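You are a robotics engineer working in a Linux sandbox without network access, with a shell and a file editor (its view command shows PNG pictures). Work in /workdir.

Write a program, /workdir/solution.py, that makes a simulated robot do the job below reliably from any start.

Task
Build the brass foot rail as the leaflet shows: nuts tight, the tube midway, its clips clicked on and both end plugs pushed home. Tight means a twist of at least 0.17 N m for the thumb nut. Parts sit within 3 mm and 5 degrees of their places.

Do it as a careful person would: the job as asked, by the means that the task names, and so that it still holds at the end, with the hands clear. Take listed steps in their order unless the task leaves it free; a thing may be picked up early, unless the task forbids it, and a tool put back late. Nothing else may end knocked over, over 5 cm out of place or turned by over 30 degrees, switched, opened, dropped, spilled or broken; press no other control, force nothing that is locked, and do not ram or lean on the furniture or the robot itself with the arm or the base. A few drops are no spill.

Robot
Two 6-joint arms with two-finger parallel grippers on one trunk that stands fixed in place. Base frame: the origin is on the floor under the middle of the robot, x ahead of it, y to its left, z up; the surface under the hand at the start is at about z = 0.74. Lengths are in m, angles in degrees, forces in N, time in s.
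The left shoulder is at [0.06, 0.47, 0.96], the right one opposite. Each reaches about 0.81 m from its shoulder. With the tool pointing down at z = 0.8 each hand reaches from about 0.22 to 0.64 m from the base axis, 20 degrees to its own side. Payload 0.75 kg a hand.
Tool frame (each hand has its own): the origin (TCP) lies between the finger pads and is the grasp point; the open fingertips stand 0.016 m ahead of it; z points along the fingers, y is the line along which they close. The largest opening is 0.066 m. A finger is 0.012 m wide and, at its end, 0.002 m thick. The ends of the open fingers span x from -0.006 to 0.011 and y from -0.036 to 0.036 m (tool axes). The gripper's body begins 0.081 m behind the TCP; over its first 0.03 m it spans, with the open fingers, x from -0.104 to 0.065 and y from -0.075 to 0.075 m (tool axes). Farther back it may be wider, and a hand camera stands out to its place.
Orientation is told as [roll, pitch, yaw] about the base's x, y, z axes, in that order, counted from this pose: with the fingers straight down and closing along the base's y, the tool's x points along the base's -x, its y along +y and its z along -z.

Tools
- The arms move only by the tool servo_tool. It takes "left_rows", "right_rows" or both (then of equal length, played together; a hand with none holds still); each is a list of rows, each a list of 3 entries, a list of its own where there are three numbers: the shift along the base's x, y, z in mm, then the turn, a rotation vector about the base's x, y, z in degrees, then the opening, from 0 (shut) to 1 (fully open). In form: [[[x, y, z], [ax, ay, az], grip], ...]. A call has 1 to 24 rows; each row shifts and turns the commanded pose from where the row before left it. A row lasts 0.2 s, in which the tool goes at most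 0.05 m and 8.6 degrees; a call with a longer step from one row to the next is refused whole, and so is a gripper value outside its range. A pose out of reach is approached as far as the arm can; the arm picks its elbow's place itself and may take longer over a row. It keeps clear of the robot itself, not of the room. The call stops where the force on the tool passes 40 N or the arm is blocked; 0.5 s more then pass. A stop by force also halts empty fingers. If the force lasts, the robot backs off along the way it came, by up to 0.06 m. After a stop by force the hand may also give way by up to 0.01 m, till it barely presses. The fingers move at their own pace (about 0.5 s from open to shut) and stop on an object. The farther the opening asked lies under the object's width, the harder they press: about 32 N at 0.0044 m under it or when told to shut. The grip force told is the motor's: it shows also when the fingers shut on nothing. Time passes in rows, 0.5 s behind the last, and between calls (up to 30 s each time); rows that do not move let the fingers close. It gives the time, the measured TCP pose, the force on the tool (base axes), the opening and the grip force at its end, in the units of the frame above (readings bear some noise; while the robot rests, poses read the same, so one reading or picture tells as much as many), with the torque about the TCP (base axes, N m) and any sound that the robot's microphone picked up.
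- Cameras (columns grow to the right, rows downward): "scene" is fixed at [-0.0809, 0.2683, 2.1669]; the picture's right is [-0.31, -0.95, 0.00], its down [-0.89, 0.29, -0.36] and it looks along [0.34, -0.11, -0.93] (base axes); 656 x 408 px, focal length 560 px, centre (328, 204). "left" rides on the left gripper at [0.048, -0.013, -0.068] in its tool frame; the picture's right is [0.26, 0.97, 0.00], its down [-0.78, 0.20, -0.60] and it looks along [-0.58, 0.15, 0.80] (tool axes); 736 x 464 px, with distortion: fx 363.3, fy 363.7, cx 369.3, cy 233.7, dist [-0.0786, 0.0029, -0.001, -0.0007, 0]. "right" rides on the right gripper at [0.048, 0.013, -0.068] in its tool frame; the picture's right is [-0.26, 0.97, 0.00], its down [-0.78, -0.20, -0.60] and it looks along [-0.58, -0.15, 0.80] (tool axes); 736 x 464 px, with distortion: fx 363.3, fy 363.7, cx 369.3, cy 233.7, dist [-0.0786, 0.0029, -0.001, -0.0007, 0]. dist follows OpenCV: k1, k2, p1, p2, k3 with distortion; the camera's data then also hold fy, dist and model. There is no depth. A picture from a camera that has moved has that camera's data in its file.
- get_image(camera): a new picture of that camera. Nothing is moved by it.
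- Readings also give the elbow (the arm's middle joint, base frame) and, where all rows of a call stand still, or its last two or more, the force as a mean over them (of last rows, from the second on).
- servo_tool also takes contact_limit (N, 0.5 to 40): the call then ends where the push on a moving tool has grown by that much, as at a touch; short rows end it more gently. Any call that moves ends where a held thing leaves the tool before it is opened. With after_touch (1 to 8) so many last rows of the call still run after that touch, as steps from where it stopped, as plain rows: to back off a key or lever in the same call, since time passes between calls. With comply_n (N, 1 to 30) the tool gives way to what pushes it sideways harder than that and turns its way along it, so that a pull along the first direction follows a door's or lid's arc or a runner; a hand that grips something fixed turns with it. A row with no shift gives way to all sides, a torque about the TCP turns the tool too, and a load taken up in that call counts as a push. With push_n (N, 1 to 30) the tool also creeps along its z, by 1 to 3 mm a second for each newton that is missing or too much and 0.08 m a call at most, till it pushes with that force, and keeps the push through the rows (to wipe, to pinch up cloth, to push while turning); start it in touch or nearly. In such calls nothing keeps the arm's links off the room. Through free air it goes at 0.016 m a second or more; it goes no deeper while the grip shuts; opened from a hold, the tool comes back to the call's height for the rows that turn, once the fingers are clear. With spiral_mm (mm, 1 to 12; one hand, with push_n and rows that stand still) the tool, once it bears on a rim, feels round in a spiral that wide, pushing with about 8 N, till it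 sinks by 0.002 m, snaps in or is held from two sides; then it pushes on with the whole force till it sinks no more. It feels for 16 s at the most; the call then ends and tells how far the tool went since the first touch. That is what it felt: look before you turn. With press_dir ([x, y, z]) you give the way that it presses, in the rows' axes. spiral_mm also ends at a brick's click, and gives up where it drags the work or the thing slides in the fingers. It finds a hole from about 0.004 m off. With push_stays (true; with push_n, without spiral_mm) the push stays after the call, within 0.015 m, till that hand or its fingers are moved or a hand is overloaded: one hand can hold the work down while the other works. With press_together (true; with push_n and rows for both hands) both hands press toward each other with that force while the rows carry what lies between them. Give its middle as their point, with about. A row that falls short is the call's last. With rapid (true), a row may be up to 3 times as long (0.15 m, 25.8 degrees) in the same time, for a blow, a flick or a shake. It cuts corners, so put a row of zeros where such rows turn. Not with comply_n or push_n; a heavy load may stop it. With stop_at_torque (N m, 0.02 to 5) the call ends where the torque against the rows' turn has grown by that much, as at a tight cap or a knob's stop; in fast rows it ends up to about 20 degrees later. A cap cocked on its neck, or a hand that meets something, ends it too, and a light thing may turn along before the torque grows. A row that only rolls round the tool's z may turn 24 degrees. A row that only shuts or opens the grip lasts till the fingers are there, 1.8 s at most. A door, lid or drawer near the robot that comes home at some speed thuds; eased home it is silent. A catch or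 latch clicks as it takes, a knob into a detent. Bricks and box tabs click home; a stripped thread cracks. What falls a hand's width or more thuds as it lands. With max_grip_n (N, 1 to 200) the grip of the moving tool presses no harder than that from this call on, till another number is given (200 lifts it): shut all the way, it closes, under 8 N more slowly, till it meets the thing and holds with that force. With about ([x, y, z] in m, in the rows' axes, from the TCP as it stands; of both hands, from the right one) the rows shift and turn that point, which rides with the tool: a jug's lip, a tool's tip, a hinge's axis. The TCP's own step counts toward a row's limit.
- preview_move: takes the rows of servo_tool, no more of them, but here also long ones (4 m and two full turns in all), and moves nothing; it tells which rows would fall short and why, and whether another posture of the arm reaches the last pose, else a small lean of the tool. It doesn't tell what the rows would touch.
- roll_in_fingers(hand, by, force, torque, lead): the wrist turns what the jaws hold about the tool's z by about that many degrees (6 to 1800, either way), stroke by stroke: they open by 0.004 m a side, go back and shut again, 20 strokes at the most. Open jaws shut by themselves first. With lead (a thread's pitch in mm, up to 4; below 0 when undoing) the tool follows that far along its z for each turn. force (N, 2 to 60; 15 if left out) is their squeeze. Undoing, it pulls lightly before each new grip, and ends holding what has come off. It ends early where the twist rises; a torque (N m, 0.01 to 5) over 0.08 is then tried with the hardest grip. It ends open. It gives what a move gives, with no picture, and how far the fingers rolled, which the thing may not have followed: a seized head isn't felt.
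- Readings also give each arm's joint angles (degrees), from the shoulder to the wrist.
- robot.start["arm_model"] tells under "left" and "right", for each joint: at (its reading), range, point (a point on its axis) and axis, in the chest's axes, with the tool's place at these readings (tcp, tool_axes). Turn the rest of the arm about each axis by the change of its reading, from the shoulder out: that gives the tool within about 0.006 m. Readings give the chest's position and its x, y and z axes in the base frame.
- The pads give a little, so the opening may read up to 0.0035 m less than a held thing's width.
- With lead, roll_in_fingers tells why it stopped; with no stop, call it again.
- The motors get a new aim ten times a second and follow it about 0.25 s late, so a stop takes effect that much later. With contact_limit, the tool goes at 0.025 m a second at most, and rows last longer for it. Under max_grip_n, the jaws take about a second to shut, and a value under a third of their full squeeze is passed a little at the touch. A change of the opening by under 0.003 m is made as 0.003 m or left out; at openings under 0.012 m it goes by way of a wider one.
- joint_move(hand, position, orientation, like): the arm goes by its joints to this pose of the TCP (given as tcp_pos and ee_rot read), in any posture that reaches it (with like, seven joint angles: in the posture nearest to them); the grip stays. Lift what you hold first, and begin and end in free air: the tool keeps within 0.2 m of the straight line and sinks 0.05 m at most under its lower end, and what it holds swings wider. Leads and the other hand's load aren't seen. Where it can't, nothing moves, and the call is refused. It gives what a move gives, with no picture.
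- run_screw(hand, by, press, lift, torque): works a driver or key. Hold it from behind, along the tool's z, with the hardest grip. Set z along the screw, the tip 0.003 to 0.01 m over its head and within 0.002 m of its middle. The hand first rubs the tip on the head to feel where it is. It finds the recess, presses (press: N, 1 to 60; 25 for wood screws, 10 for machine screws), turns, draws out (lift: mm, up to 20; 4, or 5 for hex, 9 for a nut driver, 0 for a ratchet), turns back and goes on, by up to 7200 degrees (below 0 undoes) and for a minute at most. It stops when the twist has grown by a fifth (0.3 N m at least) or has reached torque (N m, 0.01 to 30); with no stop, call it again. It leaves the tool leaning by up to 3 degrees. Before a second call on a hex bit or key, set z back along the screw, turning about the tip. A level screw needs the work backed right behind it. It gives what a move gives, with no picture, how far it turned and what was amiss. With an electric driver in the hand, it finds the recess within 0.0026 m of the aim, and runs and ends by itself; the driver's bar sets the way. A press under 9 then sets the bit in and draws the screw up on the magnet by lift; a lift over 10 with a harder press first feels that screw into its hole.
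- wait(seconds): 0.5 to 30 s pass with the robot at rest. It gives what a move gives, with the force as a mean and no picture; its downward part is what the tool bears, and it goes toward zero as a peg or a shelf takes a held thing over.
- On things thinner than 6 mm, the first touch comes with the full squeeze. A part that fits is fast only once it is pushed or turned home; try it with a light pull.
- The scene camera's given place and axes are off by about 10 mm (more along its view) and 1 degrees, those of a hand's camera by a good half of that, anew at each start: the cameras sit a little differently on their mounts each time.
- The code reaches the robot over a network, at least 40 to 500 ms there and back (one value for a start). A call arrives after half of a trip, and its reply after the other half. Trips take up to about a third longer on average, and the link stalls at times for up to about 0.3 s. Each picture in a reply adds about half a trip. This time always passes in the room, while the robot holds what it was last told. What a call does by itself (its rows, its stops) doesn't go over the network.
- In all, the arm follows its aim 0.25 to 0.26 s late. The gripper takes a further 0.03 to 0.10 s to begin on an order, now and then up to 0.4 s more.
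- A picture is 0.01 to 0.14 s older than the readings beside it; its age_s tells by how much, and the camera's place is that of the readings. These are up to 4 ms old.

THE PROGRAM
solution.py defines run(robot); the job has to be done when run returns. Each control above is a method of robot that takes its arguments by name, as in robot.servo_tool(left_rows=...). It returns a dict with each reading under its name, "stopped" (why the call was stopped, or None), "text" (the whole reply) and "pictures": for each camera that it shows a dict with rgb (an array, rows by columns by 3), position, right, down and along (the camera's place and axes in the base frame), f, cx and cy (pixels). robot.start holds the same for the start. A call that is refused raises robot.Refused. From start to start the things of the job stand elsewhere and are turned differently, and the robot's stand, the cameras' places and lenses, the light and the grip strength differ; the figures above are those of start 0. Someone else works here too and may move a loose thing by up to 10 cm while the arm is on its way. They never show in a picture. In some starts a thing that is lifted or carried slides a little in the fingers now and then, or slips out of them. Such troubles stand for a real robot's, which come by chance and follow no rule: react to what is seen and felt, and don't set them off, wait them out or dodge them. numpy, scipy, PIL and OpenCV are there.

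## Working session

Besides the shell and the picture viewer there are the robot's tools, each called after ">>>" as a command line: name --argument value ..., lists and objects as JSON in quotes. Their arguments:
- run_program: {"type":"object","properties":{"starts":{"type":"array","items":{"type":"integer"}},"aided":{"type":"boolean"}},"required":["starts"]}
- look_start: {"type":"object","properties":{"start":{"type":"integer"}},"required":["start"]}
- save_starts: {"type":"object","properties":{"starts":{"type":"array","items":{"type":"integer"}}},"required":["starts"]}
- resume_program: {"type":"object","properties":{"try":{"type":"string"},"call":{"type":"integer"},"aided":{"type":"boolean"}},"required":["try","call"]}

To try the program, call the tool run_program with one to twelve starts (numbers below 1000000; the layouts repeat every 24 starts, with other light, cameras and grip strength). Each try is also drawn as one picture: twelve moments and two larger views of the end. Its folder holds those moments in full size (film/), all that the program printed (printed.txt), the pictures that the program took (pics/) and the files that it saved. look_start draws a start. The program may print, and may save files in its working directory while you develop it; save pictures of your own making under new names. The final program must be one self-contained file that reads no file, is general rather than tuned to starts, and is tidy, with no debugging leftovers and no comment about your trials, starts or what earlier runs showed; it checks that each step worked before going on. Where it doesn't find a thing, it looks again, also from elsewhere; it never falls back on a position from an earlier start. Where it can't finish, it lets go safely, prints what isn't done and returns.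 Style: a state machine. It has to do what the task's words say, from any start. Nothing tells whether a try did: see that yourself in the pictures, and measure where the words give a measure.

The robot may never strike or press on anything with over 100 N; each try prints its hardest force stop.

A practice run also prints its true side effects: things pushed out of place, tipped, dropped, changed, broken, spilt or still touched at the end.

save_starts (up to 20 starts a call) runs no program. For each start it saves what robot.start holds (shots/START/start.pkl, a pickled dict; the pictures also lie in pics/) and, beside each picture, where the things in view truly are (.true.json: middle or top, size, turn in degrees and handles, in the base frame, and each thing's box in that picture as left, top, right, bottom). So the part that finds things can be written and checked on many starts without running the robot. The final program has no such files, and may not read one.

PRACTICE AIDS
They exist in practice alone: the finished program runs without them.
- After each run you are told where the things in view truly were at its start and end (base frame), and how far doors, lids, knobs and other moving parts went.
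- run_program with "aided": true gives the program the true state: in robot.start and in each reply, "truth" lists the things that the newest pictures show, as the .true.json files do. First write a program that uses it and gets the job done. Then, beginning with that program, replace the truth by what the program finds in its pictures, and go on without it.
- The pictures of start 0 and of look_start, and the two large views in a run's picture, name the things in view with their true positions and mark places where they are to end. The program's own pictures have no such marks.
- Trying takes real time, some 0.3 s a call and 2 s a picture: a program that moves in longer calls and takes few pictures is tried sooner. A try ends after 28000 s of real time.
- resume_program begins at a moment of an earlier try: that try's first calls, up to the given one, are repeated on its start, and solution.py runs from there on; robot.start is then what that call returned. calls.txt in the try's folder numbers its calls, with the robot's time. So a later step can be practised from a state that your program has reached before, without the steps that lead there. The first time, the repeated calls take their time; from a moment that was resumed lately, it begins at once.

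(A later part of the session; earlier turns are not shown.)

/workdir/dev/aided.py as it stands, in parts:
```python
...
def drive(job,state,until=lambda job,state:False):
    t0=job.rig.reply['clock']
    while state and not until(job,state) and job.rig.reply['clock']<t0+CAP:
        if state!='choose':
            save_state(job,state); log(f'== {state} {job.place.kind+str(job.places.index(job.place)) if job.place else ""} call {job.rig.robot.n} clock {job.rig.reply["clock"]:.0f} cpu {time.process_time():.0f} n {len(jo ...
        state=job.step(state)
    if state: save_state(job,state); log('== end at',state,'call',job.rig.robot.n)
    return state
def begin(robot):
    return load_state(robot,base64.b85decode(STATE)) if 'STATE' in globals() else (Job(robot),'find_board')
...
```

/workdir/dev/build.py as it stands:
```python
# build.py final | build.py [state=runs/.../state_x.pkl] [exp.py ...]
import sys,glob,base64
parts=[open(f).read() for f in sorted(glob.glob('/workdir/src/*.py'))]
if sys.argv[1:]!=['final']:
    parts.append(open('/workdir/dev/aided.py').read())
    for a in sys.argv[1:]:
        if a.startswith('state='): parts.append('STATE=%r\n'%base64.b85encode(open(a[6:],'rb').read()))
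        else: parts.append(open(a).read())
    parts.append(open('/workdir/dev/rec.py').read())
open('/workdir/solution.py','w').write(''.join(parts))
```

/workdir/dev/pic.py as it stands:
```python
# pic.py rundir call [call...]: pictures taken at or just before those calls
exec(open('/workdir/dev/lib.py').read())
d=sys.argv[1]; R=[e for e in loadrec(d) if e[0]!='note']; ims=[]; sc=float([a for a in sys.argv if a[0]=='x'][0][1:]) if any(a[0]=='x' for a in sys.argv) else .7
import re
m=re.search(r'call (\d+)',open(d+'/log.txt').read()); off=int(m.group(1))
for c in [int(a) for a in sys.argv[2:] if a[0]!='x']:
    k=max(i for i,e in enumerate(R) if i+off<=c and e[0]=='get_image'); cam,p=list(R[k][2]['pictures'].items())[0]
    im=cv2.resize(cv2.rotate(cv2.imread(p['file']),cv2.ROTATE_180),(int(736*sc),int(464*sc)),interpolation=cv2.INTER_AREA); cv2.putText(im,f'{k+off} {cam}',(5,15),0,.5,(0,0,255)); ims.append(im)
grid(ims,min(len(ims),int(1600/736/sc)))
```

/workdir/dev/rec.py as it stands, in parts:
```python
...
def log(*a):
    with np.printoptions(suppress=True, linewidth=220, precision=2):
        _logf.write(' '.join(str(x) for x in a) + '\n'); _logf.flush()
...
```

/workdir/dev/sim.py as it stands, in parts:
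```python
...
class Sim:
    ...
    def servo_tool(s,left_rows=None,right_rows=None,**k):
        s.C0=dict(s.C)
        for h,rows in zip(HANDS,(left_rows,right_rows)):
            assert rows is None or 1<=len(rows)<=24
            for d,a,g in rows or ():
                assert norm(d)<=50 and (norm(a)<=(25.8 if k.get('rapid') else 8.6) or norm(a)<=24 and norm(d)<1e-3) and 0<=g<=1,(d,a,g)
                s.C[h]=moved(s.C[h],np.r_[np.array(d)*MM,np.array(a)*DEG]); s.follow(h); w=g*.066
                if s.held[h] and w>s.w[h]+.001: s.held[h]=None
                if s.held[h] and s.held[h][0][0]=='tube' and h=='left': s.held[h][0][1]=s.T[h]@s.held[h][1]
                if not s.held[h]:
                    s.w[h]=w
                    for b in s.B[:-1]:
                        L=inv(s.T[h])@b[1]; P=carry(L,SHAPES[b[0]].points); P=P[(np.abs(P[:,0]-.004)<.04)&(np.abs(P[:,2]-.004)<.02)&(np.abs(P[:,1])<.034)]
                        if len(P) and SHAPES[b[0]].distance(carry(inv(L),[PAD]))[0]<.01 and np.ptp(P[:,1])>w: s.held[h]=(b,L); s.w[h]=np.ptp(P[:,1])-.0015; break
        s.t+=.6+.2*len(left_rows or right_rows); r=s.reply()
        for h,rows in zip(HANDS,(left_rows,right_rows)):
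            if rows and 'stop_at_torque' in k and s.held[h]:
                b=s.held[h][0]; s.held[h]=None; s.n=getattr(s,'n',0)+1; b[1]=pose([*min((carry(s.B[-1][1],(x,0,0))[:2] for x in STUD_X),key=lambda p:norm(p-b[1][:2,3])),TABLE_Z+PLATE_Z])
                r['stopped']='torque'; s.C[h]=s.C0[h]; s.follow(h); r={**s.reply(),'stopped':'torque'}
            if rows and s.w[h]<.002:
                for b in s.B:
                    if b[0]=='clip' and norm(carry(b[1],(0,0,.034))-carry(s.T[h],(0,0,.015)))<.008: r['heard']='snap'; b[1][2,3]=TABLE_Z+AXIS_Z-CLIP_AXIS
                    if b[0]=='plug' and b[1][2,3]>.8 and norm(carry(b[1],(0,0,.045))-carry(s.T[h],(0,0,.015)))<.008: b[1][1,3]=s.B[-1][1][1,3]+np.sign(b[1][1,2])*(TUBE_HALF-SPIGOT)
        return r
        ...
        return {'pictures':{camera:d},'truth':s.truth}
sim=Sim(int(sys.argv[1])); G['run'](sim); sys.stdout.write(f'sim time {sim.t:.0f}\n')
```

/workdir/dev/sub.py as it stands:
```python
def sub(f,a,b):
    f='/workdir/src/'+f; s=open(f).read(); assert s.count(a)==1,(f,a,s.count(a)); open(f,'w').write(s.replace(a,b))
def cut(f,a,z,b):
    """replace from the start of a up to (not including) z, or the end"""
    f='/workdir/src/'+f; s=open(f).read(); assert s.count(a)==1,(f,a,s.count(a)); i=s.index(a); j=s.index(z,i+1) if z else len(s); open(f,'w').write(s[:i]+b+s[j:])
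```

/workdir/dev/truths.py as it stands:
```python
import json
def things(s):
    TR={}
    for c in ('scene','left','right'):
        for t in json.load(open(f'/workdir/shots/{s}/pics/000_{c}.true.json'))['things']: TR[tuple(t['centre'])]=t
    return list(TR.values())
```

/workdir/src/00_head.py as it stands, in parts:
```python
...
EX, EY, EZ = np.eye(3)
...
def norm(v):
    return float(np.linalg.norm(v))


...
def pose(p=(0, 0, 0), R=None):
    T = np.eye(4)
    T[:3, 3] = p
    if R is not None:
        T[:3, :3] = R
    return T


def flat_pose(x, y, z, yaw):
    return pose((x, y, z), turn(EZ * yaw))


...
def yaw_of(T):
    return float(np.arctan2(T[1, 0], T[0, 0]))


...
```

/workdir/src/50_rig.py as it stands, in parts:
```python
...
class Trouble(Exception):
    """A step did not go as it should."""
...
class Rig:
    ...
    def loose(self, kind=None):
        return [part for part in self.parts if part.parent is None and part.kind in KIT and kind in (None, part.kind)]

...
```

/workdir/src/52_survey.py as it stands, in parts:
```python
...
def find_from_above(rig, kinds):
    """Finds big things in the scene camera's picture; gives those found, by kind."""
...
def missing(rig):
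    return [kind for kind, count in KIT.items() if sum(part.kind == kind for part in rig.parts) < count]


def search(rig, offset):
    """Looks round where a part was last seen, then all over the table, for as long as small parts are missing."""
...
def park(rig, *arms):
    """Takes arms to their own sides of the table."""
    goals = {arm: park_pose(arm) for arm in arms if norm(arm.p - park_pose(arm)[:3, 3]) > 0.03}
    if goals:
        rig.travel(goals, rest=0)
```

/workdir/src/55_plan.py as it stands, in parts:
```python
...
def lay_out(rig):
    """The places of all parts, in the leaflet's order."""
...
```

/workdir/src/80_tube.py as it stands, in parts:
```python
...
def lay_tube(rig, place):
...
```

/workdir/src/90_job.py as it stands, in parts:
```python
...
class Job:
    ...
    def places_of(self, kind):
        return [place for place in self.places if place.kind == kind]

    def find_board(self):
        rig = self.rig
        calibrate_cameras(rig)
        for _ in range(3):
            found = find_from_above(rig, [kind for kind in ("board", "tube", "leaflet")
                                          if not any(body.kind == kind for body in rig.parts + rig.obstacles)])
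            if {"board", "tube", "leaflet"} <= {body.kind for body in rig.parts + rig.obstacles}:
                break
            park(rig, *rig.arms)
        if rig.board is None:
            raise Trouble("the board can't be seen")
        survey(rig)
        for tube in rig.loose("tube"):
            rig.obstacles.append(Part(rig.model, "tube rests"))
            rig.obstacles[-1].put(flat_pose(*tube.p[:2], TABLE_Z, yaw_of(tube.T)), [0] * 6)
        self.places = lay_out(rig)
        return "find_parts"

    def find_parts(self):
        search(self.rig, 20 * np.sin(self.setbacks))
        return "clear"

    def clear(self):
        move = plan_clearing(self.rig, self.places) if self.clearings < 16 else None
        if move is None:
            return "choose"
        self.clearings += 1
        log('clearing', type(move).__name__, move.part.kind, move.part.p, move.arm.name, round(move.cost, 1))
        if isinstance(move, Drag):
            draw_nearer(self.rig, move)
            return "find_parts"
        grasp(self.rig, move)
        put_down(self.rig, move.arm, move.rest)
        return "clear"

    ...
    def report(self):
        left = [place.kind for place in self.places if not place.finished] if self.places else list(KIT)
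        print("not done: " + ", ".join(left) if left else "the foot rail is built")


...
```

```bash
cd /workdir && python3 dev/build.py && timeout 550 python3 dev/sim.py 9 2>&1 | tail -5; grep -v "^  " /tmp/sim/log.txt | tail -32 | cut -c1-140
```

```text
sim time 88
== recover block1 call 70 clock 85 cpu 41 n 152
== find_parts block1 call 70 clock 85 cpu 41 n 152
== clear block1 call 70 clock 85 cpu 41 n 152
== fetch block1 call 70 clock 85 cpu 45 n 152
fetch: no block can be picked up
== recover block1 call 70 clock 85 cpu 46 n 152
== find_parts block1 call 70 clock 85 cpu 46 n 152
== clear block1 call 70 clock 85 cpu 46 n 152
== fetch block1 call 70 clock 85 cpu 50 n 152
fetch: no block can be picked up
== recover block1 call 70 clock 85 cpu 50 n 152
== find_parts block1 call 70 clock 85 cpu 50 n 152
== clear block1 call 70 clock 85 cpu 50 n 152
== fetch block1 call 70 clock 85 cpu 55 n 152
fetch: no block can be picked up
== recover block1 call 70 clock 85 cpu 55 n 152
== find_parts block1 call 70 clock 85 cpu 55 n 152
== clear block1 call 70 clock 85 cpu 55 n 152
== fetch block1 call 70 clock 85 cpu 60 n 152
fetch: no block can be picked up
== recover block1 call 70 clock 85 cpu 60 n 152
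== find_parts block1 call 70 clock 85 cpu 60 n 152
== clear block1 call 70 clock 85 cpu 60 n 152
== fetch block1 call 70 clock 85 cpu 65 n 152
fetch: no block can be picked up
== recover block1 call 70 clock 85 cpu 65 n 152
== find_parts block1 call 70 clock 85 cpu 66 n 152
== clear block1 call 70 clock 85 cpu 66 n 152
== fetch block1 call 70 clock 85 cpu 70 n 152
fetch: no block can be picked up
== leave block1 call 70 clock 85 cpu 71 n 152
not done: block, bracket, bracket, nut, nut, nut, nut, tube, clip, clip, plug, plug
```

```bash
cd /workdir && head -70 /tmp/sim/log.txt | grep -v "new " | cut -c1-140 | head -40
```

```text
== find_board  call 0 clock 0 cpu 1 n 62
fingers left [0.75 0.75] [ 0.27 -0.28 -0.56 -0.08 -0.08 -0.09]
fingers right [0.73 0.79] [ 0.3   0.06 -0.52  0.   -0.1   0.  ]
from above [('board', 0.77), ('tube', 0.84)]
from above [('board', 0.77)]
from above [('board', 0.77)]
== find_parts  call 27 clock 27 cpu 13 n 152
== clear  call 27 clock 27 cpu 13 n 152
== fetch block0 call 27 clock 27 cpu 16 n 152
leg block [0.39 0.43 0.74] left 40 50 4.9 None
  approach block left 0.84 [ 0.36 -0.22 -0.03 -0.   -0.01 -0.02]
  at [-0.2   0.01  0.03  0.    0.05  0.  ]
  width 0.04840754278763862 [-0.2   0.01 -0.    0.    0.04  0.  ]
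  hold [('block', 0.65)] [-2.49  0.18  1.48  0.39 -2.26  0.79] width 0.04840754278763862
== insert block0 call 35 clock 38 cpu 17 n 152
  hold [('block', 0.65), ('board', 0.37)] [-0.05  0.    0.03 -0.02 -0.    0.  ] width 0.04840754278763862
  hold [('block', 0.65), ('board', 0.36)] [ 0.   -0.    0.01 -0.01 -0.02 -0.  ] width 0.04840754278763862
  settled True [ 0.45 -0.01 41.02 -0.08 -0.    0.08]
  entered [ 0.11 -0.27 30.13 -0.15  0.12  0.11]
  hold [('block', 0.61), ('board', 0.28)] [-0.06 -0.05 -0.04  0.11  0.52  0.25] width 0.04840754278763862
  miss [-1.57  0.68 34.87] 1.1539834320230598 want 29.699999999999996
  hold [('block', 0.65), ('board', 0.43)] [ 0.09  0.03  0.03 -0.03 -0.5  -0.16] width 0.04840754278763862
  settled True [-0.59 -0.39 40.09 -0.06  0.14  0.04]
  entered [-0.44 -0.61 30.46 -0.11  0.03  0.01]
  hold [('block', 0.66), ('board', 0.42)] [-0.09  0.    0.    0.04 -0.1   0.  ] width 0.04840754278763862
  miss [-0.42  1.25 32.44] 0.5261885342168434 want 29.699999999999996
  home [-0.9   2.88 -6.13  0.86 -0.17 -0.41]
  check block [('board', 0.3), ('block', 0.86)] [ 1.37  3.   -4.82] 0.32129722423399937
insert: the block is not in its place
== recover block0 call 52 clock 60 cpu 20 n 152
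== find_parts block0 call 52 clock 60 cpu 20 n 152
== clear block0 call 52 clock 60 cpu 20 n 152
== fetch block0 call 52 clock 60 cpu 24 n 152
leg block [0.37 0.27 0.74] left 40 50 6.1 None
  approach block left 0.82 [-0.46 -0.46 -0.06 -0.   -0.01  0.13]
  at [-0.73  0.11 -0.09  0.07  0.05 -0.16]
  width 0.04854202856956809 [-0.74  0.09 -0.16  0.07  0.05 -0.16]
  hold [('block', 0.68)] [-3.11 -0.77  2.48  0.08 -2.35  0.54] width 0.04854202856956809
== insert block0 call 59 clock 70 cpu 29 n 152
  hold [('block', 0.68), ('board', 0.42)] [-0.02 -0.02  0.01  0.1  -0.01  0.08] width 0.04854202856956809
```

```bash
cd /workdir && python3 - <<'E'
s=open('/workdir/dev/sim.py').read()
s=s.replace("if s.held[h] and w>s.w[h]+.001: s.held[h]=None","""if s.held[h] and w>s.w[h]+.001:
                    b=s.held[h][0]; s.held[h]=None
                    for p in lay_out(None):
                        H=s.B[-1][1]@p.home@pose(EZ*p.short)
                        if p.kind==b[0] and norm(H[:3,3]-b[1][:3,3])<.014: b[1]=H
                    if b[1][2,3]<.75: b[1]=flat_pose(*b[1][:2,3],.74,yaw_of(b[1]))""").replace("'torque'","'the torque'")
open('/workdir/dev/sim.py','w').write(s)
E
timeout 570 python3 dev/sim.py 9 2>&1 | tail -5; grep -v "^  " /tmp/sim/log.txt | grep -v "^leg\|== fetch\|== insert" | tail -32 | cut -c1-140
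```

```text
sim time 266
== clear block1 call 91 clock 113 cpu 36 n 152
insert: the block is not in its place
== recover block1 call 109 clock 131 cpu 44 n 152
== find_parts block1 call 109 clock 131 cpu 44 n 152
== clear block1 call 109 clock 131 cpu 44 n 152
insert: the block is not in its place
== recover block1 call 127 clock 150 cpu 52 n 152
== find_parts block1 call 127 clock 150 cpu 52 n 152
== clear block1 call 127 clock 150 cpu 52 n 152
insert: the block is not in its place
== recover block1 call 145 clock 169 cpu 60 n 152
== find_parts block1 call 145 clock 169 cpu 60 n 152
== clear block1 call 145 clock 169 cpu 60 n 152
insert: the block is not in its place
== recover block1 call 163 clock 188 cpu 68 n 152
== find_parts block1 call 163 clock 188 cpu 68 n 152
== clear block1 call 163 clock 188 cpu 68 n 152
insert: the block is not in its place
== recover block1 call 181 clock 206 cpu 75 n 152
== find_parts block1 call 181 clock 206 cpu 75 n 152
== clear block1 call 181 clock 206 cpu 75 n 152
insert: the block is not in its place
== recover block1 call 199 clock 225 cpu 83 n 152
== find_parts block1 call 199 clock 225 cpu 83 n 152
== clear block1 call 199 clock 225 cpu 83 n 152
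insert: the block is not in its place
== recover block1 call 217 clock 244 cpu 91 n 152
== find_parts block1 call 217 clock 244 cpu 91 n 152
== clear block1 call 217 clock 244 cpu 91 n 152
insert: the block is not in its place
== leave block1 call 235 clock 263 cpu 98 n 152
not done: block, bracket, bracket, nut, nut, nut, nut, tube, clip, clip, plug, plug
```

```bash
cd /workdir && grep -B12 -m2 "insert: the block" /tmp/sim/log.txt | cut -c1-160
```

```text
  hold [('block', 0.65), ('board', 0.36)] [ 0.   -0.    0.01 -0.01 -0.02 -0.  ] width 0.04840754278763862
  settled True [ 0.45 -0.01 41.02 -0.08 -0.    0.08]
  entered [ 0.11 -0.27 30.13 -0.15  0.12  0.11]
  hold [('block', 0.61), ('board', 0.28)] [-0.06 -0.05 -0.04  0.11  0.52  0.25] width 0.04840754278763862
  miss [-1.57  0.68 34.87] 1.1539834320230598 want 29.699999999999996
  hold [('block', 0.65), ('board', 0.43)] [ 0.09  0.03  0.03 -0.03 -0.5  -0.16] width 0.04840754278763862
  settled True [-0.59 -0.39 40.09 -0.06  0.14  0.04]
  entered [-0.44 -0.61 30.46 -0.11  0.03  0.01]
  hold [('block', 0.66), ('board', 0.42)] [-0.09  0.    0.    0.04 -0.1   0.  ] width 0.04840754278763862
  miss [-0.42  1.25 32.44] 0.5261885342168434 want 29.699999999999996
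  home [-0.9   2.88 -6.13  0.86 -0.17 -0.41]
  check block [('board', 0.3), ('block', 0.81)] [-0.81  1.58  4.29] 0.7236003140377817
insert: the block is not in its place
--
  at [ 0.33  0.38  0.42  0.06 -0.06 -0.17]
  width 0.04864819644138224 [ 0.29  0.39  0.36  0.06 -0.06 -0.17]
  hold [('block', 0.67)] [-1.95 -0.13  2.41  0.51 -1.74  0.12] width 0.04864819644138224
== insert block1 call 80 clock 100 cpu 34 n 152
  hold [('block', 0.64), ('board', 0.43)] [-0.21 -0.02  0.01  0.05  0.   -0.01] width 0.04864819644138224
  hold [('block', 0.68), ('board', 0.46)] [-0.03  0.01  0.02 -0.05  0.03 -0.01] width 0.04864819644138224
  settled True [ 0.42  0.03 40.75  0.06 -0.09 -0.02]
  entered [ 0.38 -0.01 29.63  0.05 -0.06 -0.09]
  hold [('block', 0.49), ('board', 0.21)] [-0.35 -0.02  0.06  0.02  0.17  0.04] width 0.04864819644138224
  miss [-0.35 -0.53 29.44] 0.26877145886623405 want 29.699999999999996
  home [-0.76  0.89 -2.53  0.21  0.22 -0.04]
  check block [('board', 0.31), ('block', 0.84)] [-1.19 -0.82  2.81] 0.9940433795213282
insert: the block is not in its place
```

```bash
cd /workdir && sed -i 's/^sim=Sim(int/_m=Place.miss; Place.miss=lambda s,p:(_m(s,p)[0]*.3,_m(s,p)[1]*.3)\nsim=Sim(int/' dev/sim.py && timeout 570 python3 dev/sim.py 9 2>&1 | tail -5; grep -v "^  " /tmp/sim/log.txt | grep -v "^leg\|== fetch\|== insert" | tail -24 | cut -c1-140
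```

```text
sim time 341
search ['bracket', 'nut', 'tube']
search ['nut', 'tube']
search ['nut', 'tube']
search ['bracket', 'nut', 'tube']
search ['bracket', 'nut', 'tube']
search ['bracket', 'tube']
search ['bracket', 'tube']
== clear bracket3 call 224 clock 303 cpu 146 n 158
fetch: the bracket is not where it was
== recover bracket3 call 227 clock 308 cpu 150 n 158
== find_parts bracket3 call 227 clock 308 cpu 150 n 158
search ['bracket', 'nut', 'tube']
search ['nut', 'tube']
search ['nut', 'tube']
search ['nut', 'tube']
search ['nut', 'tube']
search ['bracket', 'nut', 'tube']
search ['bracket', 'nut', 'tube']
search ['bracket', 'tube']
search ['bracket', 'tube']
== clear bracket3 call 247 clock 332 cpu 163 n 158
fetch: the bracket is not where it was
== leave bracket3 call 250 clock 337 cpu 167 n 158
not done: bracket, nut, nut, nut, nut, tube, clip, clip, plug, plug
```

```bash
cd /workdir && python3 - <<'E'
exec(open('/workdir/dev/sub.py').read())
sub('90_job.py','''        search(self.rig, 20 * np.sin(self.setbacks))
''','''        rig = self.rig
        if "tube" in missing(rig):
            park(rig, *rig.arms)
            find_from_above(rig, ["tube"])
        search(rig, 20 * np.sin(self.setbacks))
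''')
cut('90_job.py','        rig = self.rig\n        if not rig.loose("tube"):','        return "choose"','''        if not self.rig.loose("tube"):
            raise Trouble("the tube can't be seen")
        lay_tube(self.rig, self.place)
''')
E
cat > dev/e16.py <<'E'
CAP=720
def run(robot):
    job,state=begin(robot)
    state=drive(job,state,lambda j,s:s=='find_parts')
    x,y=job.rig.board.p[:2]
    if not (abs(x-.51)<.025 and abs(y-.07)<.025):
        for p in job.places_of('nut'): job.places.remove(p)
    drive(job,state); job.report()
E
python3 dev/build.py dev/e16.py
```

```text
(no output)
```

>>> run_program --starts '[9,10,13,11,18,4,23,0]' --aided true

```text
start 9: the program ran to its end; ended at 528 s after 339 calls; force stops 0; side effects: none; picture: runs/030_start9/film.png
truly, at the start (base frame, m): oak block middle [0.392, 0.429, 0.749], turned 0.0 degrees; rail bracket middle [0.635, -0.364, 0.766], turned 103.0 degrees; oak block middle [0.372, 0.273, 0.749], turned -91.0 degrees; rail bracket middle [0.306, -0.294, 0.766], turned 120.0 degrees; brass tube middle [0.28, 0.02, 0.771], turned 180.0 degrees; end plug middle [0.499, -0.29, 0.762], turned -101.0 degrees; end plug middle [0.315, -0.42, 0.762], turned -88.0 degrees; thumb nut middle [0.229, 0.016, 0.746], turned -89.0 degrees; thumb nut middle [0.333, -0.052, 0.746], turned 180.0 degrees; thumb nut middle [0.386, -0.043, 0.746], turned -55.0 degrees; thumb nut middle [0.527, -0.344, 0.746], turned -105.0 degrees; saddle clip middle [0.449, 0.285, 0.757], turned -25.0 degrees; saddle clip middle [0.562, 0.336, 0.757], turned 148.0 degrees; leaflet middle [0.689, 0.015, 0.873], turned -94.0 degrees
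truly, at the end (base frame, m): oak block middle [0.46, -0.114, 0.771], turned 90.0 degrees; rail bracket middle [0.461, 0.155, 0.807], turned 90.0 degrees; oak block middle [0.46, 0.154, 0.771], turned -90.0 degrees; rail bracket middle [0.46, -0.116, 0.807], turned 90.0 degrees; brass tube middle [0.46, 0.02, 0.832], turned 0.0 degrees; end plug middle [0.46, -0.197, 0.832], turned 180.0 degrees; end plug middle [0.461, 0.236, 0.832], turned 0.0 degrees; thumb nut middle [0.229, 0.016, 0.746], turned -89.0 degrees; thumb nut middle [0.333, -0.052, 0.746], turned 180.0 degrees; thumb nut middle [0.386, -0.043, 0.746], turned -55.0 degrees; thumb nut middle [0.527, -0.344, 0.746], turned -105.0 degrees; saddle clip middle [0.461, 0.155, 0.84], turned 89.0 degrees; saddle clip middle [0.46, -0.116, 0.84], turned -90.0 degrees

start 10: the program ran to its end; ended at 680 s after 455 calls; force stops 0; side effects: none; picture: runs/030_start10/film.png
truly, at the start (base frame, m): oak block middle [0.407, 0.362, 0.749], turned 87.0 degrees; rail bracket middle [0.644, -0.363, 0.766], turned 140.0 degrees; oak block middle [0.503, 0.306, 0.749], turned -96.0 degrees; rail bracket middle [0.392, -0.36, 0.766], turned -115.0 degrees; brass tube middle [0.43, -0.03, 0.771], turned 180.0 degrees; end plug middle [0.683, -0.202, 0.762], turned -1.0 degrees; end plug middle [0.63, -0.519, 0.762], turned 93.0 degrees; thumb nut middle [0.568, 0.215, 0.746], turned -159.0 degrees; thumb nut middle [0.496, -0.199, 0.746], turned -153.0 degrees; thumb nut middle [0.503, 0.2, 0.746], turned -27.0 degrees; thumb nut middle [0.51, -0.086, 0.746], turned -22.0 degrees; saddle clip middle [0.699, 0.307, 0.757], turned -172.0 degrees; saddle clip middle [0.699, 0.473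, 0.757], turned 130.0 degrees
truly, at the end (base frame, m): oak block middle [0.61, -0.165, 0.771], turned 90.0 degrees; rail bracket middle [0.609, -0.166, 0.807], turned 90.0 degrees; oak block middle [0.61, 0.106, 0.771], turned -90.0 degrees; rail bracket middle [0.609, 0.106, 0.807], turned -90.0 degrees; brass tube middle [0.609, -0.03, 0.832], turned 180.0 degrees; end plug middle [0.474, -0.358, 0.762], turned 164.0 degrees; end plug middle [0.63, -0.519, 0.762], turned 93.0 degrees; thumb nut middle [0.568, 0.215, 0.746], turned -159.0 degrees; thumb nut middle [0.496, -0.199, 0.746], turned -153.0 degrees; thumb nut middle [0.503, 0.2, 0.746], turned -27.0 degrees; thumb nut middle [0.51, -0.086, 0.746], turned -22.0 degrees; saddle clip middle [0.609, -0.166, 0.84], turned -90.0 degrees; saddle clip middle [0.502, 0.481, 0.757], turned 120.0 degrees

start 13: the program ran to its end; ended at 601 s after 402 calls; force stops 0; side effects: none; picture: runs/030_start13/film.png
truly, at the start (base frame, m): oak block middle [0.394, 0.399, 0.749], turned -105.0 degrees; rail bracket middle [0.287, -0.16, 0.766], turned 75.0 degrees; oak block middle [0.607, 0.463, 0.749], turned -96.0 degrees; rail bracket middle [0.404, -0.24, 0.766], turned -111.0 degrees; brass tube middle [0.38, 0.07, 0.771], turned 180.0 degrees; end plug middle [0.67, -0.22, 0.762], turned -180.0 degrees; end plug middle [0.525, -0.303, 0.762], turned -93.0 degrees; thumb nut middle [0.314, 0.055, 0.746], turned 94.0 degrees; thumb nut middle [0.447, -0.054, 0.746], turned -41.0 degrees; thumb nut middle [0.642, -0.147, 0.746], turned -23.0 degrees; thumb nut middle [0.434, 0.153, 0.746], turned -124.0 degrees; saddle clip middle [0.313, 0.314, 0.757], turned 153.0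 degrees; saddle clip middle [0.475, 0.553, 0.757], turned 4.0 degrees; leaflet middle [0.772, 0.154, 0.873], turned -96.0 degrees
truly, at the end (base frame, m): oak block middle [0.56, 0.205, 0.771], turned 90.0 degrees; rail bracket middle [0.56, 0.205, 0.807], turned -90.0 degrees; oak block middle [0.56, -0.066, 0.771], turned 90.0 degrees; rail bracket middle [0.56, -0.066, 0.807], turned 90.0 degrees; brass tube middle [0.56, 0.07, 0.832], turned 0.0 degrees; end plug middle [0.559, 0.286, 0.832], turned 0.0 degrees; end plug middle [0.561, -0.147, 0.832], turned 0.0 degrees; thumb nut middle [0.314, 0.055, 0.746], turned 94.0 degrees; thumb nut middle [0.447, -0.054, 0.746], turned -41.0 degrees; thumb nut middle [0.478, -0.391, 0.746], turned 172.0 degrees; thumb nut middle [0.434, 0.153, 0.746], turned -124.0 degrees; saddle clip middle [0.56, -0.066, 0.84], turned 90.0 degrees; saddle clip middle [0.56, 0.205, 0.84], turned -90.0 degrees

start 11: the program ran to its end; ended at 859 s after 486 calls; force stops 0; side effects: rail plug0 on the floor; picture: runs/030_start11/film.png
truly, at the start (base frame, m): oak block middle [0.383, 0.501, 0.749], turned -93.0 degrees; rail bracket middle [0.341, -0.193, 0.766], turned -91.0 degrees; oak block middle [0.641, 0.528, 0.749], turned -153.0 degrees; rail bracket middle [0.444, -0.299, 0.766], turned -91.0 degrees; brass tube middle [0.33, 0.12, 0.771], turned -180.0 degrees; end plug middle [0.642, -0.101, 0.762], turned -43.0 degrees; end plug middle [0.538, -0.199, 0.762], turned 5.0 degrees; thumb nut middle [0.28, 0.248, 0.746], turned 128.0 degrees; thumb nut middle [0.438, 0.186, 0.746], turned 58.0 degrees; thumb nut middle [0.379, 0.116, 0.746], turned -93.0 degrees; thumb nut middle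 [0.604, 0.087, 0.746], turned -15.0 degrees; saddle clip middle [0.488, 0.371, 0.757], turned 110.0 degrees; saddle clip middle [0.412, 0.35, 0.757], turned 140.0 degrees; leaflet middle [0.755, 0.162, 0.873], turned -89.0 degrees
truly, at the end (base frame, m): oak block middle [0.51, -0.014, 0.771], turned -90.0 degrees; rail bracket middle [0.51, 0.256, 0.807], turned -89.0 degrees; oak block middle [0.509, 0.256, 0.771], turned 90.0 degrees; rail bracket middle [0.53, -0.034, 0.815], turned 100.0 degrees; brass tube middle [0.527, 0.118, 0.836], turned -173.0 degrees; end plug middle [0.25, -0.119, 0.758], turned -23.0 degrees; thumb nut middle [0.28, 0.248, 0.746], turned 128.0 degrees; thumb nut middle [0.438, 0.186, 0.746], turned 58.0 degrees; thumb nut middle [0.379, 0.116, 0.746], turned -93.0 degrees; thumb nut middle [0.39, 0.167, 0.746], turned 106.0 degrees; saddle clip middle [0.51, 0.256, 0.843], turned 92.0 degrees; saddle clip middle [0.551, -0.03, 0.842], turned 99.0 degrees; leaflet middle [0.755, 0.162, 0.873], turned -89.0 degrees

start 18: the program ran to its end; ended at 680 s after 429 calls; force stops 0; side effects: none; picture: runs/030_start18/film.png
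truly, at the start (base frame, m): oak block middle [0.338, 0.222, 0.749], turned -136.0 degrees; rail bracket middle [0.305, -0.512, 0.766], turned -115.0 degrees; oak block middle [0.723, 0.229, 0.749], turned 111.0 degrees; rail bracket middle [0.663, -0.554, 0.766], turned -2.0 degrees; brass tube middle [0.33, -0.13, 0.771], turned 180.0 degrees; end plug middle [0.548, -0.435, 0.762], turned -104.0 degrees; end plug middle [0.399, -0.485, 0.762], turned 33.0 degrees; thumb nut middle [0.264, 0.029, 0.746], turned 173.0 degrees; thumb nut middle [0.602, -0.071, 0.746], turned -96.0 degrees; thumb nut middle [0.614, -0.206, 0.746], turned 112.0 degrees; thumb nut middle [0.438, -0.086, 0.746], turned 54.0 degrees; saddle clip middle [0.447, 0.111, 0.757], turned 167.0 degrees; saddle clip middle [0.416, 0.339, 0.757], turned -29.0 degrees
truly, at the end (base frame, m): oak block middle [0.509, -0.265, 0.771], turned 90.0 degrees; rail bracket middle [0.511, -0.266, 0.807], turned -90.0 degrees; oak block middle [0.511, 0.005, 0.771], turned 90.0 degrees; rail bracket middle [0.511, 0.004, 0.807], turned 90.0 degrees; brass tube middle [0.511, -0.13, 0.832], turned 1.0 degrees; end plug middle [0.511, -0.346, 0.832], turned -180.0 degrees; end plug middle [0.511, 0.087, 0.832], turned 180.0 degrees; thumb nut middle [0.264, 0.029, 0.746], turned 173.0 degrees; thumb nut middle [0.389, -0.12, 0.746], turned 10.0 degrees; thumb nut middle [0.499, -0.477, 0.746], turned 82.0 degrees; thumb nut middle [0.438, -0.086, 0.746], turned 54.0 degrees; saddle clip middle [0.511, 0.004, 0.84], turned 90.0 degrees; saddle clip middle [0.511, -0.266, 0.84], turned -91.0 degrees

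start 4: the program ran to its end; ended at 651 s after 399 calls; force stops 0; side effects: none; picture: runs/030_start4/film.png
truly, at the start (base frame, m): oak block middle [0.348, 0.383, 0.749], turned -83.0 degrees; rail bracket middle [0.326, -0.321, 0.766], turned -80.0 degrees; oak block middle [0.502, 0.324, 0.749], turned 85.0 degrees; rail bracket middle [0.459, -0.265, 0.766], turned -75.0 degrees; brass tube middle [0.38, 0.02, 0.771], turned -180.0 degrees; end plug middle [0.488, -0.123, 0.762], turned -152.0 degrees; end plug middle [0.617, -0.481, 0.762], turned -42.0 degrees; thumb nut middle [0.638, -0.052, 0.746], turned -129.0 degrees; thumb nut middle [0.657, -0.136, 0.746], turned 158.0 degrees; thumb nut middle [0.329, 0.141, 0.746], turned -108.0 degrees; thumb nut middle [0.32, -0.108, 0.746], turned 112.0 degrees; saddle clip middle [0.441, 0.042, 0.757], turned -22.0 degrees; saddle clip middle [0.554, 0.454, 0.757], turned 147.0 degrees
truly, at the end (base frame, m): oak block middle [0.56, 0.155, 0.771], turned 90.0 degrees; rail bracket middle [0.559, 0.156, 0.807], turned 90.0 degrees; oak block middle [0.559, -0.116, 0.771], turned 90.0 degrees; rail bracket middle [0.559, -0.116, 0.807], turned -90.0 degrees; brass tube middle [0.559, 0.021, 0.832], turned 0.0 degrees; end plug middle [0.56, 0.237, 0.832], turned 0.0 degrees; end plug middle [0.559, -0.196, 0.832], turned 0.0 degrees; thumb nut middle [0.533, -0.386, 0.746], turned 132.0 degrees; thumb nut middle [0.484, -0.39, 0.746], turned -97.0 degrees; thumb nut middle [0.329, 0.141, 0.746], turned -108.0 degrees; thumb nut middle [0.32, -0.108, 0.746], turned 112.0 degrees; saddle clip middle [0.559, -0.116, 0.84], turned -90.0 degrees; saddle clip middle [0.559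, 0.156, 0.84], turned 90.0 degrees

start 23: the program ran to its end; ended at 889 s after 417 calls; force stops 0; side effects: none; picture: runs/030_start23/film.png
truly, at the start (base frame, m): oak block middle [0.342, 0.397, 0.749], turned -84.0 degrees; rail bracket middle [0.331, -0.26, 0.766], turned 4.0 degrees; oak block middle [0.685, 0.373, 0.749], turned 142.0 degrees; rail bracket middle [0.404, -0.099, 0.766], turned -94.0 degrees; brass tube middle [0.33, 0.07, 0.771], turned 180.0 degrees; end plug middle [0.564, -0.196, 0.762], turned -24.0 degrees; end plug middle [0.505, -0.346, 0.762], turned 138.0 degrees; thumb nut middle [0.273, 0.299, 0.746], turned 177.0 degrees; thumb nut middle [0.437, 0.287, 0.746], turned -110.0 degrees; thumb nut middle [0.277, 0.018, 0.746], turned -44.0 degrees; thumb nut middle [0.589, -0.019, 0.746], turned -104.0 degrees; saddle clip middle [0.499, 0.365, 0.757], turned -131.0 degrees; saddle clip middle [0.424, 0.45, 0.757], turned -105.0 degrees; leaflet middle [0.749, 0.056, 0.873], turned -85.0 degrees
truly, at the end (base frame, m): oak block middle [0.509, 0.206, 0.771], turned -90.0 degrees; rail bracket middle [0.509, 0.206, 0.807], turned -90.0 degrees; oak block middle [0.51, -0.064, 0.771], turned 90.0 degrees; rail bracket middle [0.509, -0.066, 0.807], turned -90.0 degrees; brass tube middle [0.33, 0.07, 0.771], turned 180.0 degrees; end plug middle [0.564, -0.196, 0.762], turned -24.0 degrees; end plug middle [0.505, -0.346, 0.762], turned 138.0 degrees; thumb nut middle [0.51, -0.015, 0.792], turned -159.0 degrees; thumb nut middle [0.277, 0.018, 0.746], turned -44.0 degrees; thumb nut middle [0.51, -0.115, 0.792], turned 139.0 degrees; saddle clip middle [0.499, 0.365, 0.757], turned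 -131.0 degrees; leaflet middle [0.749, 0.056, 0.873], turned -85.0 degrees

start 0: the program ran to its end; ended at 794 s after 485 calls; force stops 0; side effects: none; picture: runs/030_start0/film.png
truly, at the start (base frame, m): oak block middle [0.361, 0.494, 0.749], turned -170.0 degrees; rail bracket middle [0.354, -0.321, 0.766], turned 84.0 degrees; oak block middle [0.481, 0.334, 0.749], turned -6.0 degrees; rail bracket middle [0.634, -0.275, 0.766], turned -19.0 degrees; brass tube middle [0.33, 0.07, 0.771], turned 180.0 degrees; end plug middle [0.494, -0.229, 0.762], turned 51.0 degrees; end plug middle [0.545, -0.39, 0.762], turned -135.0 degrees; thumb nut middle [0.263, 0.152, 0.746], turned 33.0 degrees; thumb nut middle [0.62, -0.119, 0.746], turned 6.0 degrees; thumb nut middle [0.414, -0.075, 0.746], turned 20.0 degrees; thumb nut middle [0.434, 0.203, 0.746], turned -53.0 degrees; saddle clip middle [0.638, 0.413, 0.757], turned -98.0 degrees; saddle clip middle [0.549, 0.537, 0.757], turned 62.0 degrees
truly, at the end (base frame, m): oak block middle [0.51, -0.064, 0.771], turned -90.0 degrees; rail bracket middle [0.51, -0.065, 0.807], turned -89.0 degrees; oak block middle [0.509, 0.206, 0.771], turned -90.0 degrees; rail bracket middle [0.509, 0.206, 0.807], turned -90.0 degrees; brass tube middle [0.33, 0.07, 0.771], turned 180.0 degrees; end plug middle [0.494, -0.229, 0.762], turned 51.0 degrees; end plug middle [0.545, -0.39, 0.762], turned -135.0 degrees; thumb nut middle [0.51, -0.015, 0.792], turned 119.0 degrees; thumb nut middle [0.62, -0.119, 0.746], turned 6.0 degrees; thumb nut middle [0.51, -0.115, 0.792], turned 4.0 degrees; thumb nut middle [0.434, 0.203, 0.746], turned -53.0 degrees; saddle clip middle [0.638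, 0.413, 0.757], turned -98.0 degrees; saddle clip middle [0.549, 0.537, 0.757], turned 62.0 degrees; leaflet middle [0.778, 0.14, 0.873], turned -100.0 degrees
```

```bash
cd /workdir; cat > dev/ev.sh <<'E'
#!/bin/bash
# ev.sh RUN: troubles, stops, sounds per start
for d in runs/$1_start*; do echo "--- $d $(grep '^==' $d/log.txt | tail -1 | cut -c1-60)"; awk '/^==/{st=$2" "$3" c"$5" t"$7} /^[a-z_]+: |Traceback|Error|^not done|^the foot|REFUSED/{print "  ["st"] "$0} /STOP/&&!/torque grew/{print "  ["st"] "substr($0,1,110)} /HEARD/&&!/snap/{print "  ["st"] "$0}' $d/log.txt | cut -c1-170 | head -${2:-12}; done
E
chmod +x dev/ev.sh; dev/ev.sh 030; awk '/== lay/{f=1} f' runs/030_start9/log.txt | grep -v "  hold\|approach\|  at \|width\|new " | cut -c1-210
```

```text
--- runs/030_start0 == end at choose call 485
  [fetch bracket3 c179 t237] fetch: the bracket is not where it was
  [end at ccall t] not done: nut, nut, tube, clip, clip, plug, plug
--- runs/030_start10 == leave clip6 call 451 clock 670 cpu 76 n 164
  [insert block1 c93 t149] insert: the block is not held so that it can be set in place
  [insert clip6 c294 t439] insert: the clip is not held so that it can be set in place
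  [insert clip6 c349 t515] insert: the clip has turned too far in the fingers
  [insert clip6 c365 t537] insert: the clip has turned too far in the fingers
  [insert clip6 c379 t560] insert: the clip is not held so that it can be set in place
  [insert clip6 c396 t586] insert: the clip has turned too far in the fingers
  [insert clip6 c410 t608] insert: the clip is not held so that it can be set in place
  [insert clip6 c423 t629] insert: the clip is not held so that it can be set in place
  [insert clip6 c437 t651] insert: the clip is not held so that it can be set in place
  [insert clip6 c451 t670] insert: the clip is not held so that it can be set in place
  [leave clip6 c451 t670] not done: tube, clip, plug, plug
--- runs/030_start11 == end at clear call 486
  [fetch block1 c78 t144] fetch: the block is not where it was
  [insert plug7 c278 t502] insert: the plug is not in its place
  [fetch plug7 c310 t550] HEARD pop
  [insert plug7 c323 t575] HEARD pop
  [insert plug7 c323 t575] insert: the plug does not go into its place
  [fetch plug7 c393 t689] fetch: the plug is not where it was
  [insert plug7 c407 t718] HEARD thud
  [insert plug7 c407 t718] insert: the plug is not in its place
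  [find_parts plug7 c424 t746] HEARD thud
  [end at ccall t] not done: tube, plug, plug
--- runs/030_start13 == leave plug8 call 401 clock 597 cpu 66 n 164
  [leave plug8 c401 t597] the foot rail is built
--- runs/030_start18 == leave plug8 call 428 clock 675 cpu 101 n 164
  [fetch block0 c86 t152] fetch: the block is not where it was
  [leave plug8 c428 t675] the foot rail is built
--- runs/030_start23 == end at choose call 417
  [fetch bracket2 c109 t219] fetch: the bracket is not where it was
  [end at ccall t] not done: nut, nut, tube, clip, clip, plug, plug
--- runs/030_start4 == leave plug8 call 398 clock 646 cpu 82 n 164
  [fetch bracket3 c154 t278] fetch: the bracket is not where it was
  [leave plug8 c398 t646] the foot rail is built
--- runs/030_start9 == leave plug8 call 338 clock 524 cpu 60 n 164
  [leave plug8 c338 t524] the foot rail is built
== lay tube4 call 146 clock 217 cpu 34 n 164
  tube hold left 0.1 0 [184.8   0.   24. ] [ 0.  0. -1.]
  tube hold right 0.1 0 [-184.8    0.    24. ] [ 0.  0. -1.]
  gone nut [0.23 0.01 0.74] 0.31 0.5956129
  tube seen [0.6403477718826492, 0.6698764748299227] [-0.5   0.44  0.51  0.05 -0.    0.08]
  tube over [[('tube', 0.34), ('board', 0.66), ('block', 0.0), ('bracket', 0.26)], [('tube', 0.37), ('board', 0.73), ('bracket', 0.52), ('block', 0.57)]] [-1.47  2.07 36.21 -0.43  0.    0.1 ]
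  tube down [-1.65  0.02 -0.18 -0.   -0.   -0.  ]
  check tube [0.3736939527157633, 0.4853710708963699] [-0.28  0.69 -0.01] 0.07702703904157764 [([0.459, 0.019, 0.832], 180.0, 90, [0.813, 0.852])]
== fetch clip5 call 163 clock 243 cpu 36 n 164
leg clip [0.57 0.33 0.74] left 0 56 3.9 [0.24 0.   0.74]
  put down [ 0.5   0.43  1.74 -0.11 -0.03  0.06]
== fetch clip5 call 179 clock 275 cpu 39 n 164
leg clip [0.24 0.   0.74] right 0 56 0.7 None
== insert clip5 call 192 clock 299 cpu 41 n 164
  settled True [-0.16 -0.31 12.19 -0.04  0.07 -0.03]
  entered [-0.51  0.1   4.72  0.07  0.08 -0.09]
  miss [-0.84  0.27  5.06] 0.3643980947387688 want 4.0
  check clip [('board', 0.51), ('tube', 0.53), ('clip', 0.6), ('bracket', 0.42), ('block', 0.52)] [-0.38  0.39  1.87] 0.3325230209157352
== fasten clip5 call 204 clock 315 cpu 42 n 164
  check clip [('board', 0.72), ('tube', 0.58), ('clip', 0.6), ('bracket', 0.56), ('block', 0.62)] [-0.25  0.19  1.95] 0.5718499050930685
  press (0, 9, 0) 2 [ 1.28  0.24  1.99 -0.18 -0.05 -0.16] [5.3 3.7 8.9] offset 0.0019432917859117
  press (0, 9, 0) 8 [ 0.13 -0.72  2.02 -0.19 -0.32 -0.07] [7.5 6.1 5.9] offset 0.005944557294313281
  press (0, 9, 0) 12 [ 0.7  -1.13  1.43 -0.33 -0.3   0.2 ] [-5.6 -3.9 13.2] offset 0.008311321322842924
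HEARD snap
  press (0, 9, 0) 16 [-0.12 -0.43  0.72 -0.32 -0.16  0.32] [ 2.1  1.7 16.6] offset 0.018483056600028053
  check clip [('board', 0.72), ('tube', 0.56), ('clip', 0.58), ('bracket', 0.57), ('block', 0.62)] [0.06 0.12 0.45] 0.9004723325092724
== fetch clip6 call 215 clock 331 cpu 43 n 164
leg clip [0.45 0.28 0.74] left -12 24 2.8 None
  gone nut [ 0.33 -0.06  0.74] 0.46 0.33725488
== insert clip6 call 226 clock 350 cpu 44 n 164
  settled True [ 0.22  0.28 13.99 -0.1  -0.48 -0.  ]
  entered [-0.59  0.    2.76  0.17 -0.02 -0.14]
  miss [0.39 0.21 2.52] 0.5305164077497909 want 4.0
  check clip [('board', 0.78), ('tube', 0.53), ('clip', 0.7), ('block', 0.55), ('bracket', 0.68)] [0.16 0.06 1.47] 0.6704840408480055
== fasten clip6 call 237 clock 366 cpu 46 n 164
  check clip [('board', 0.7), ('tube', 0.51), ('clip', 0.49), ('block', 0.39), ('bracket', 0.52)] [0.16 0.11 1.3 ] 0.8076973788997817
  press (0, 9, 0) 2 [-0.91 -0.44  1.67  0.17  0.18  0.07] [-6.7  5.2  7.1] offset 0.0025367704654227496
  press (0, 9, 0) 8 [-0.39 -1.21  1.47 -0.25  0.03  0.07] [ 2.4 -3.8 12.6] offset 0.007458107664376222
HEARD snap
  press (0, 9, 0) 12 [-0.9  -0.32  0.74 -0.1   0.31  0.15] [-4.   1.8 17.1] offset 0.014773458316710775
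  check clip [('board', 0.68), ('tube', 0.5), ('clip', 0.53), ('block', 0.34), ('bracket', 0.44)] [0.   0.08 0.13] 0.7446079214686188
== fetch plug7 call 248 clock 380 cpu 47 n 164
leg plug [ 0.5  -0.3   0.74] right -12 38 0.5 None
== insert plug7 call 259 clock 397 cpu 48 n 164
  settled False [  0.37 -28.96   0.58   0.18   0.03  -0.01]
  entered [  1.29 -18.82   1.56   0.13   0.08  -0.22]
  miss [ 0.1  -0.87 18.92] 2.0801848639832494 want 18.7
  home [ 0.14 -7.51  0.59  0.09  0.19 -0.04]
  check plug [('board', 0.46), ('tube', 0.41), ('clip', 0.41), ('plug', 0.56), ('bracket', 0.51), ('block', 0.61)] [-0.97 -0.36  8.41] 0.3765810917946316
== fetch plug8 call 276 clock 421 cpu 50 n 164
leg plug [ 0.31 -0.43  0.74] right 0 38 3.4 [ 0.28 -0.03  0.74]
  put down [ 0.44 -1.76 -0.7  -0.36  0.09 -0.03]
== fetch plug8 call 294 clock 454 cpu 53 n 164
leg plug [ 0.28 -0.03  0.74] left 0 38 0.3 None
== insert plug8 call 304 clock 472 cpu 54 n 164
  settled True [ 0.35 29.9  -0.3  -0.21  0.27  0.18]
  entered [ 0.41 19.35  0.01 -0.12  0.09  0.09]
  miss [-0.45 -0.26 19.42] 0.49137266029718946 want 18.7
  home [ 0.29  8.45  0.27 -0.1  -0.    0.09]
  check plug [('board', 0.5), ('tube', 0.46), ('clip', 0.43), ('block', 0.41), ('bracket', 0.54), ('plug', 0.54)] [ 1.16  0.08 10.03] 0.3207610572373355
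== press plug8 call 318 clock 494 cpu 57 n 164
  check plug [('board', 0.7), ('tube', 0.48), ('clip', 0.36), ('plug', 0.56), ('bracket', 0.51), ('block', 0.59)] [-1.31  0.23  9.4 ] 0.6627193713487862
  check plug [('board', 0.53), ('tube', 0.65), ('clip', 0.46), ('block', 0.41), ('bracket', 0.58), ('plug', 0.55)] [ 1.14  0.12 10.05] 0.3890474646293959
  press 3 [array([-2.75,  0.15, -0.44]), array([-2.16,  0.57, -1.42])] [array([-5.3, -5.3,  1.2]), array([0.1, 5.4, 3.7])]
  press 8 [array([-2.56,  0.37, -0.37]), array([-2.18,  0.7 , -1.64])] [array([ 0.7, -9.3, -0.8]), array([-1.7,  9.6, -2.7])]
  press 13 [array([-2.98,  0.36, -0.49]), array([-0.77,  0.57, -1.74])] [array([ -1.1, -13.7,  -0.9]), array([ 2.1, 15.6, -4.8])]
  press 18 [array([-3.3 ,  0.45, -0.51]), array([-0.28,  0.72, -1.64])] [array([ -3.7, -19.1,   4.5]), array([ 4.1, 20.8, -6.6])]
  shift 0.0 0.06828117489987096
== inspect plug8 call 331 clock 516 cpu 58 n 164
  check tube [0.5830955707958829, 0.6046851433623552] [-0.2   0.06 -0.26] 0.05753215512637461 [([0.46, 0.02, 0.832], 0.0, 90, [0.813, 0.852])]
  check plug [('board', 0.56), ('tube', 0.61), ('clip', 0.63), ('plug', 0.79), ('bracket', 0.5), ('block', 0.47)] [-0.37  0.05 -0.07] 0.285901035688905
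  check plug [('board', 0.58), ('tube', 0.56), ('clip', 0.47), ('block', 0.32), ('bracket', 0.47), ('plug', 0.73)] [0.06 0.09 0.6 ] 0.08473692588791121
== leave plug8 call 338 clock 524 cpu 60 n 164
the foot rail is built
```

```bash
cd /workdir && awk '/== fetch plug7/{f=1} f' runs/030_start11/log.txt | grep -v "new \|^search" | sed "s/('\([a-z]*\)', \([0-9.]*\))/\1:\2/g" | cut -c1-190 | head -48; python3 dev/pic.py runs/030_start11 268 272 278 310 314 323 x.65
```

```text
== fetch plug7 call 269 clock 485 cpu 50 n 164
leg plug [ 0.54 -0.19  0.74] right -12 38 0.5 None
  approach plug right 0.69 [-0.21 -0.55 -0.    0.   -0.01  0.  ]
  at [ 0.45 -0.83  0.77  0.03 -0.04 -0.01]
  width 0.0365 [ 0.25 -1.01  0.54 -0.08 -0.03  0.38]
  hold [plug:0.58] [-0.31  0.16 -0.66 -0.6  -0.57 -0.  ] width 0.0365
== insert plug7 call 278 clock 502 cpu 51 n 164
  hold [plug:0.52, board:0.72, tube:0.57, clip:0.67, block:0.73, bracket:0.59] [ 0.24 -0.16  0.03  0.28  0.31  0.23] width 0.0365
  hold [plug:0.52, board:0.75, tube:0.61, clip:0.69, block:0.69, bracket:0.6] [-0.01 -0.02 -0.05  0.11 -0.08  0.16] width 0.0365
  settled True [ -0.25 -30.2   -0.12   0.05  -0.02  -0.13]
  entered [  4.65 -23.34  -0.07   0.25   0.08  -0.5 ]
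  hold [plug:0.61, board:0.73, tube:0.41, clip:0.72, block:0.66, bracket:0.6] [-0.06 -0.01  0.03 -0.02 -0.09  0.16] width 0.0365
  miss [-0.53 -4.51 23.61] 0.6349009786409762 want 18.7
  hold [plug:0.55, board:0.74, tube:0.54, clip:0.69, block:0.69, bracket:0.6] [ 0.04  0.01 -0.05  0.    0.07 -0.08] width 0.0365
  settled True [  0.47 -30.41  -0.57   0.02  -0.08  -0.2 ]
  entered [  4.35 -23.02  -0.4    0.11  -0.04  -0.5 ]
  hold [plug:0.61, board:0.74, tube:0.42, clip:0.67, block:0.65, bracket:0.6] [-0.05 -0.02  0.03  0.05 -0.11  0.2 ] width 0.0365
  miss [-0.89 -4.17 23.48] 0.5986430265546094 want 18.7
  hold [plug:0.53, board:0.74, tube:0.59, clip:0.72, block:0.7, bracket:0.63] [-0.01 -0.04  0.02  0.06 -0.   -0.01] width 0.0365
  settled False [ -1.8  -30.01  -0.31  -0.14   0.34  -0.26]
  entered [ -0.19 -20.45  -0.14  -0.01   0.04  -0.23]
  hold [plug:0.57, board:0.75, tube:0.61, clip:0.67, block:0.66, bracket:0.63] [ 0.21  0.09 -0.05 -0.09  0.33  0.17] width 0.0365
  miss [-0.3   0.22 20.87] 0.3270683316862131 want 18.7
  home [ -0.18 -10.12  -0.25   0.07   0.19  -0.12]
  check plug [board:0.73, tube:0.53, plug:0.67, clip:0.63, block:0.71, bracket:0.71] [-1.95 -0.15 11.09] 0.7719643218321832
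insert: the plug is not in its place
== recover plug7 call 310 clock 550 cpu 55 n 164
== find_parts plug7 call 310 clock 550 cpu 55 n 164
== clear plug7 call 310 clock 550 cpu 55 n 164
== fetch plug7 call 310 clock 550 cpu 57 n 164
leg plug [ 0.52 -0.07  0.83] right 12 38 1.9 None
  approach plug right 0.68 [ 0.9   1.48 -0.17 -0.22  0.25 -0.59]
  at [-0.27 -0.41  0.5  -0.17  0.11 -0.09]
  width 0.0365 [ 0.67 -0.02  2.59 -0.12 -0.22  0.15]
HEARD pop
  hold [plug:0.51] [ 1.8  -0.04 -0.44 -0.15  3.3  -0.02] width 0.0365
== insert plug7 call 323 clock 575 cpu 59 n 164
  hold [plug:0.5, board:0.44, tube:0.16, clip:0.14, block:0.65, bracket:0.07] [ 0.68 -0.04  0.1   0.14  1.44  0.15] width 0.0365
  hold [plug:0.49, board:0.43, tube:0.11, clip:0.22, block:0.52, bracket:0.08] [ 2.45  0.18 -0.25 -0.46  4.47  0.07] width 0.0365
HEARD pop
  settled False [ 17.99 -36.89  19.53   2.8   -0.72  -2.67]
  entered [ 23.69 -34.06  17.6    2.53  -0.47  -3.69]
  hold [plug:0.4, board:0.44, tube:0.15, clip:0.0, block:0.67, bracket:0.12] [ 0.6  -0.03 -0.05  0.46  0.93  0.09] width 0.0365
  miss [ 16.58 -22.8   34.44] 3.4555700059377212 want 18.7
  hold [plug:0.41, board:0.39, tube:0.11, clip:0.35, block:0.71, bracket:0.11] [ 0.64  0.07 -0.05  0.14  0.86  0.07] width 0.0365
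  settled False [ 14.51 -34.78  18.98   2.72  -0.52  -2.51]
  entered [ 21.88 -33.48  17.56   2.72  -0.08  -3.66]
  hold [plug:0.41, board:0.46, tube:0.15, clip:0.0, block:0.67, bracket:0.18] [-0.05 -0.04  0.15  0.06  0.14  0.16] width 0.0365
```

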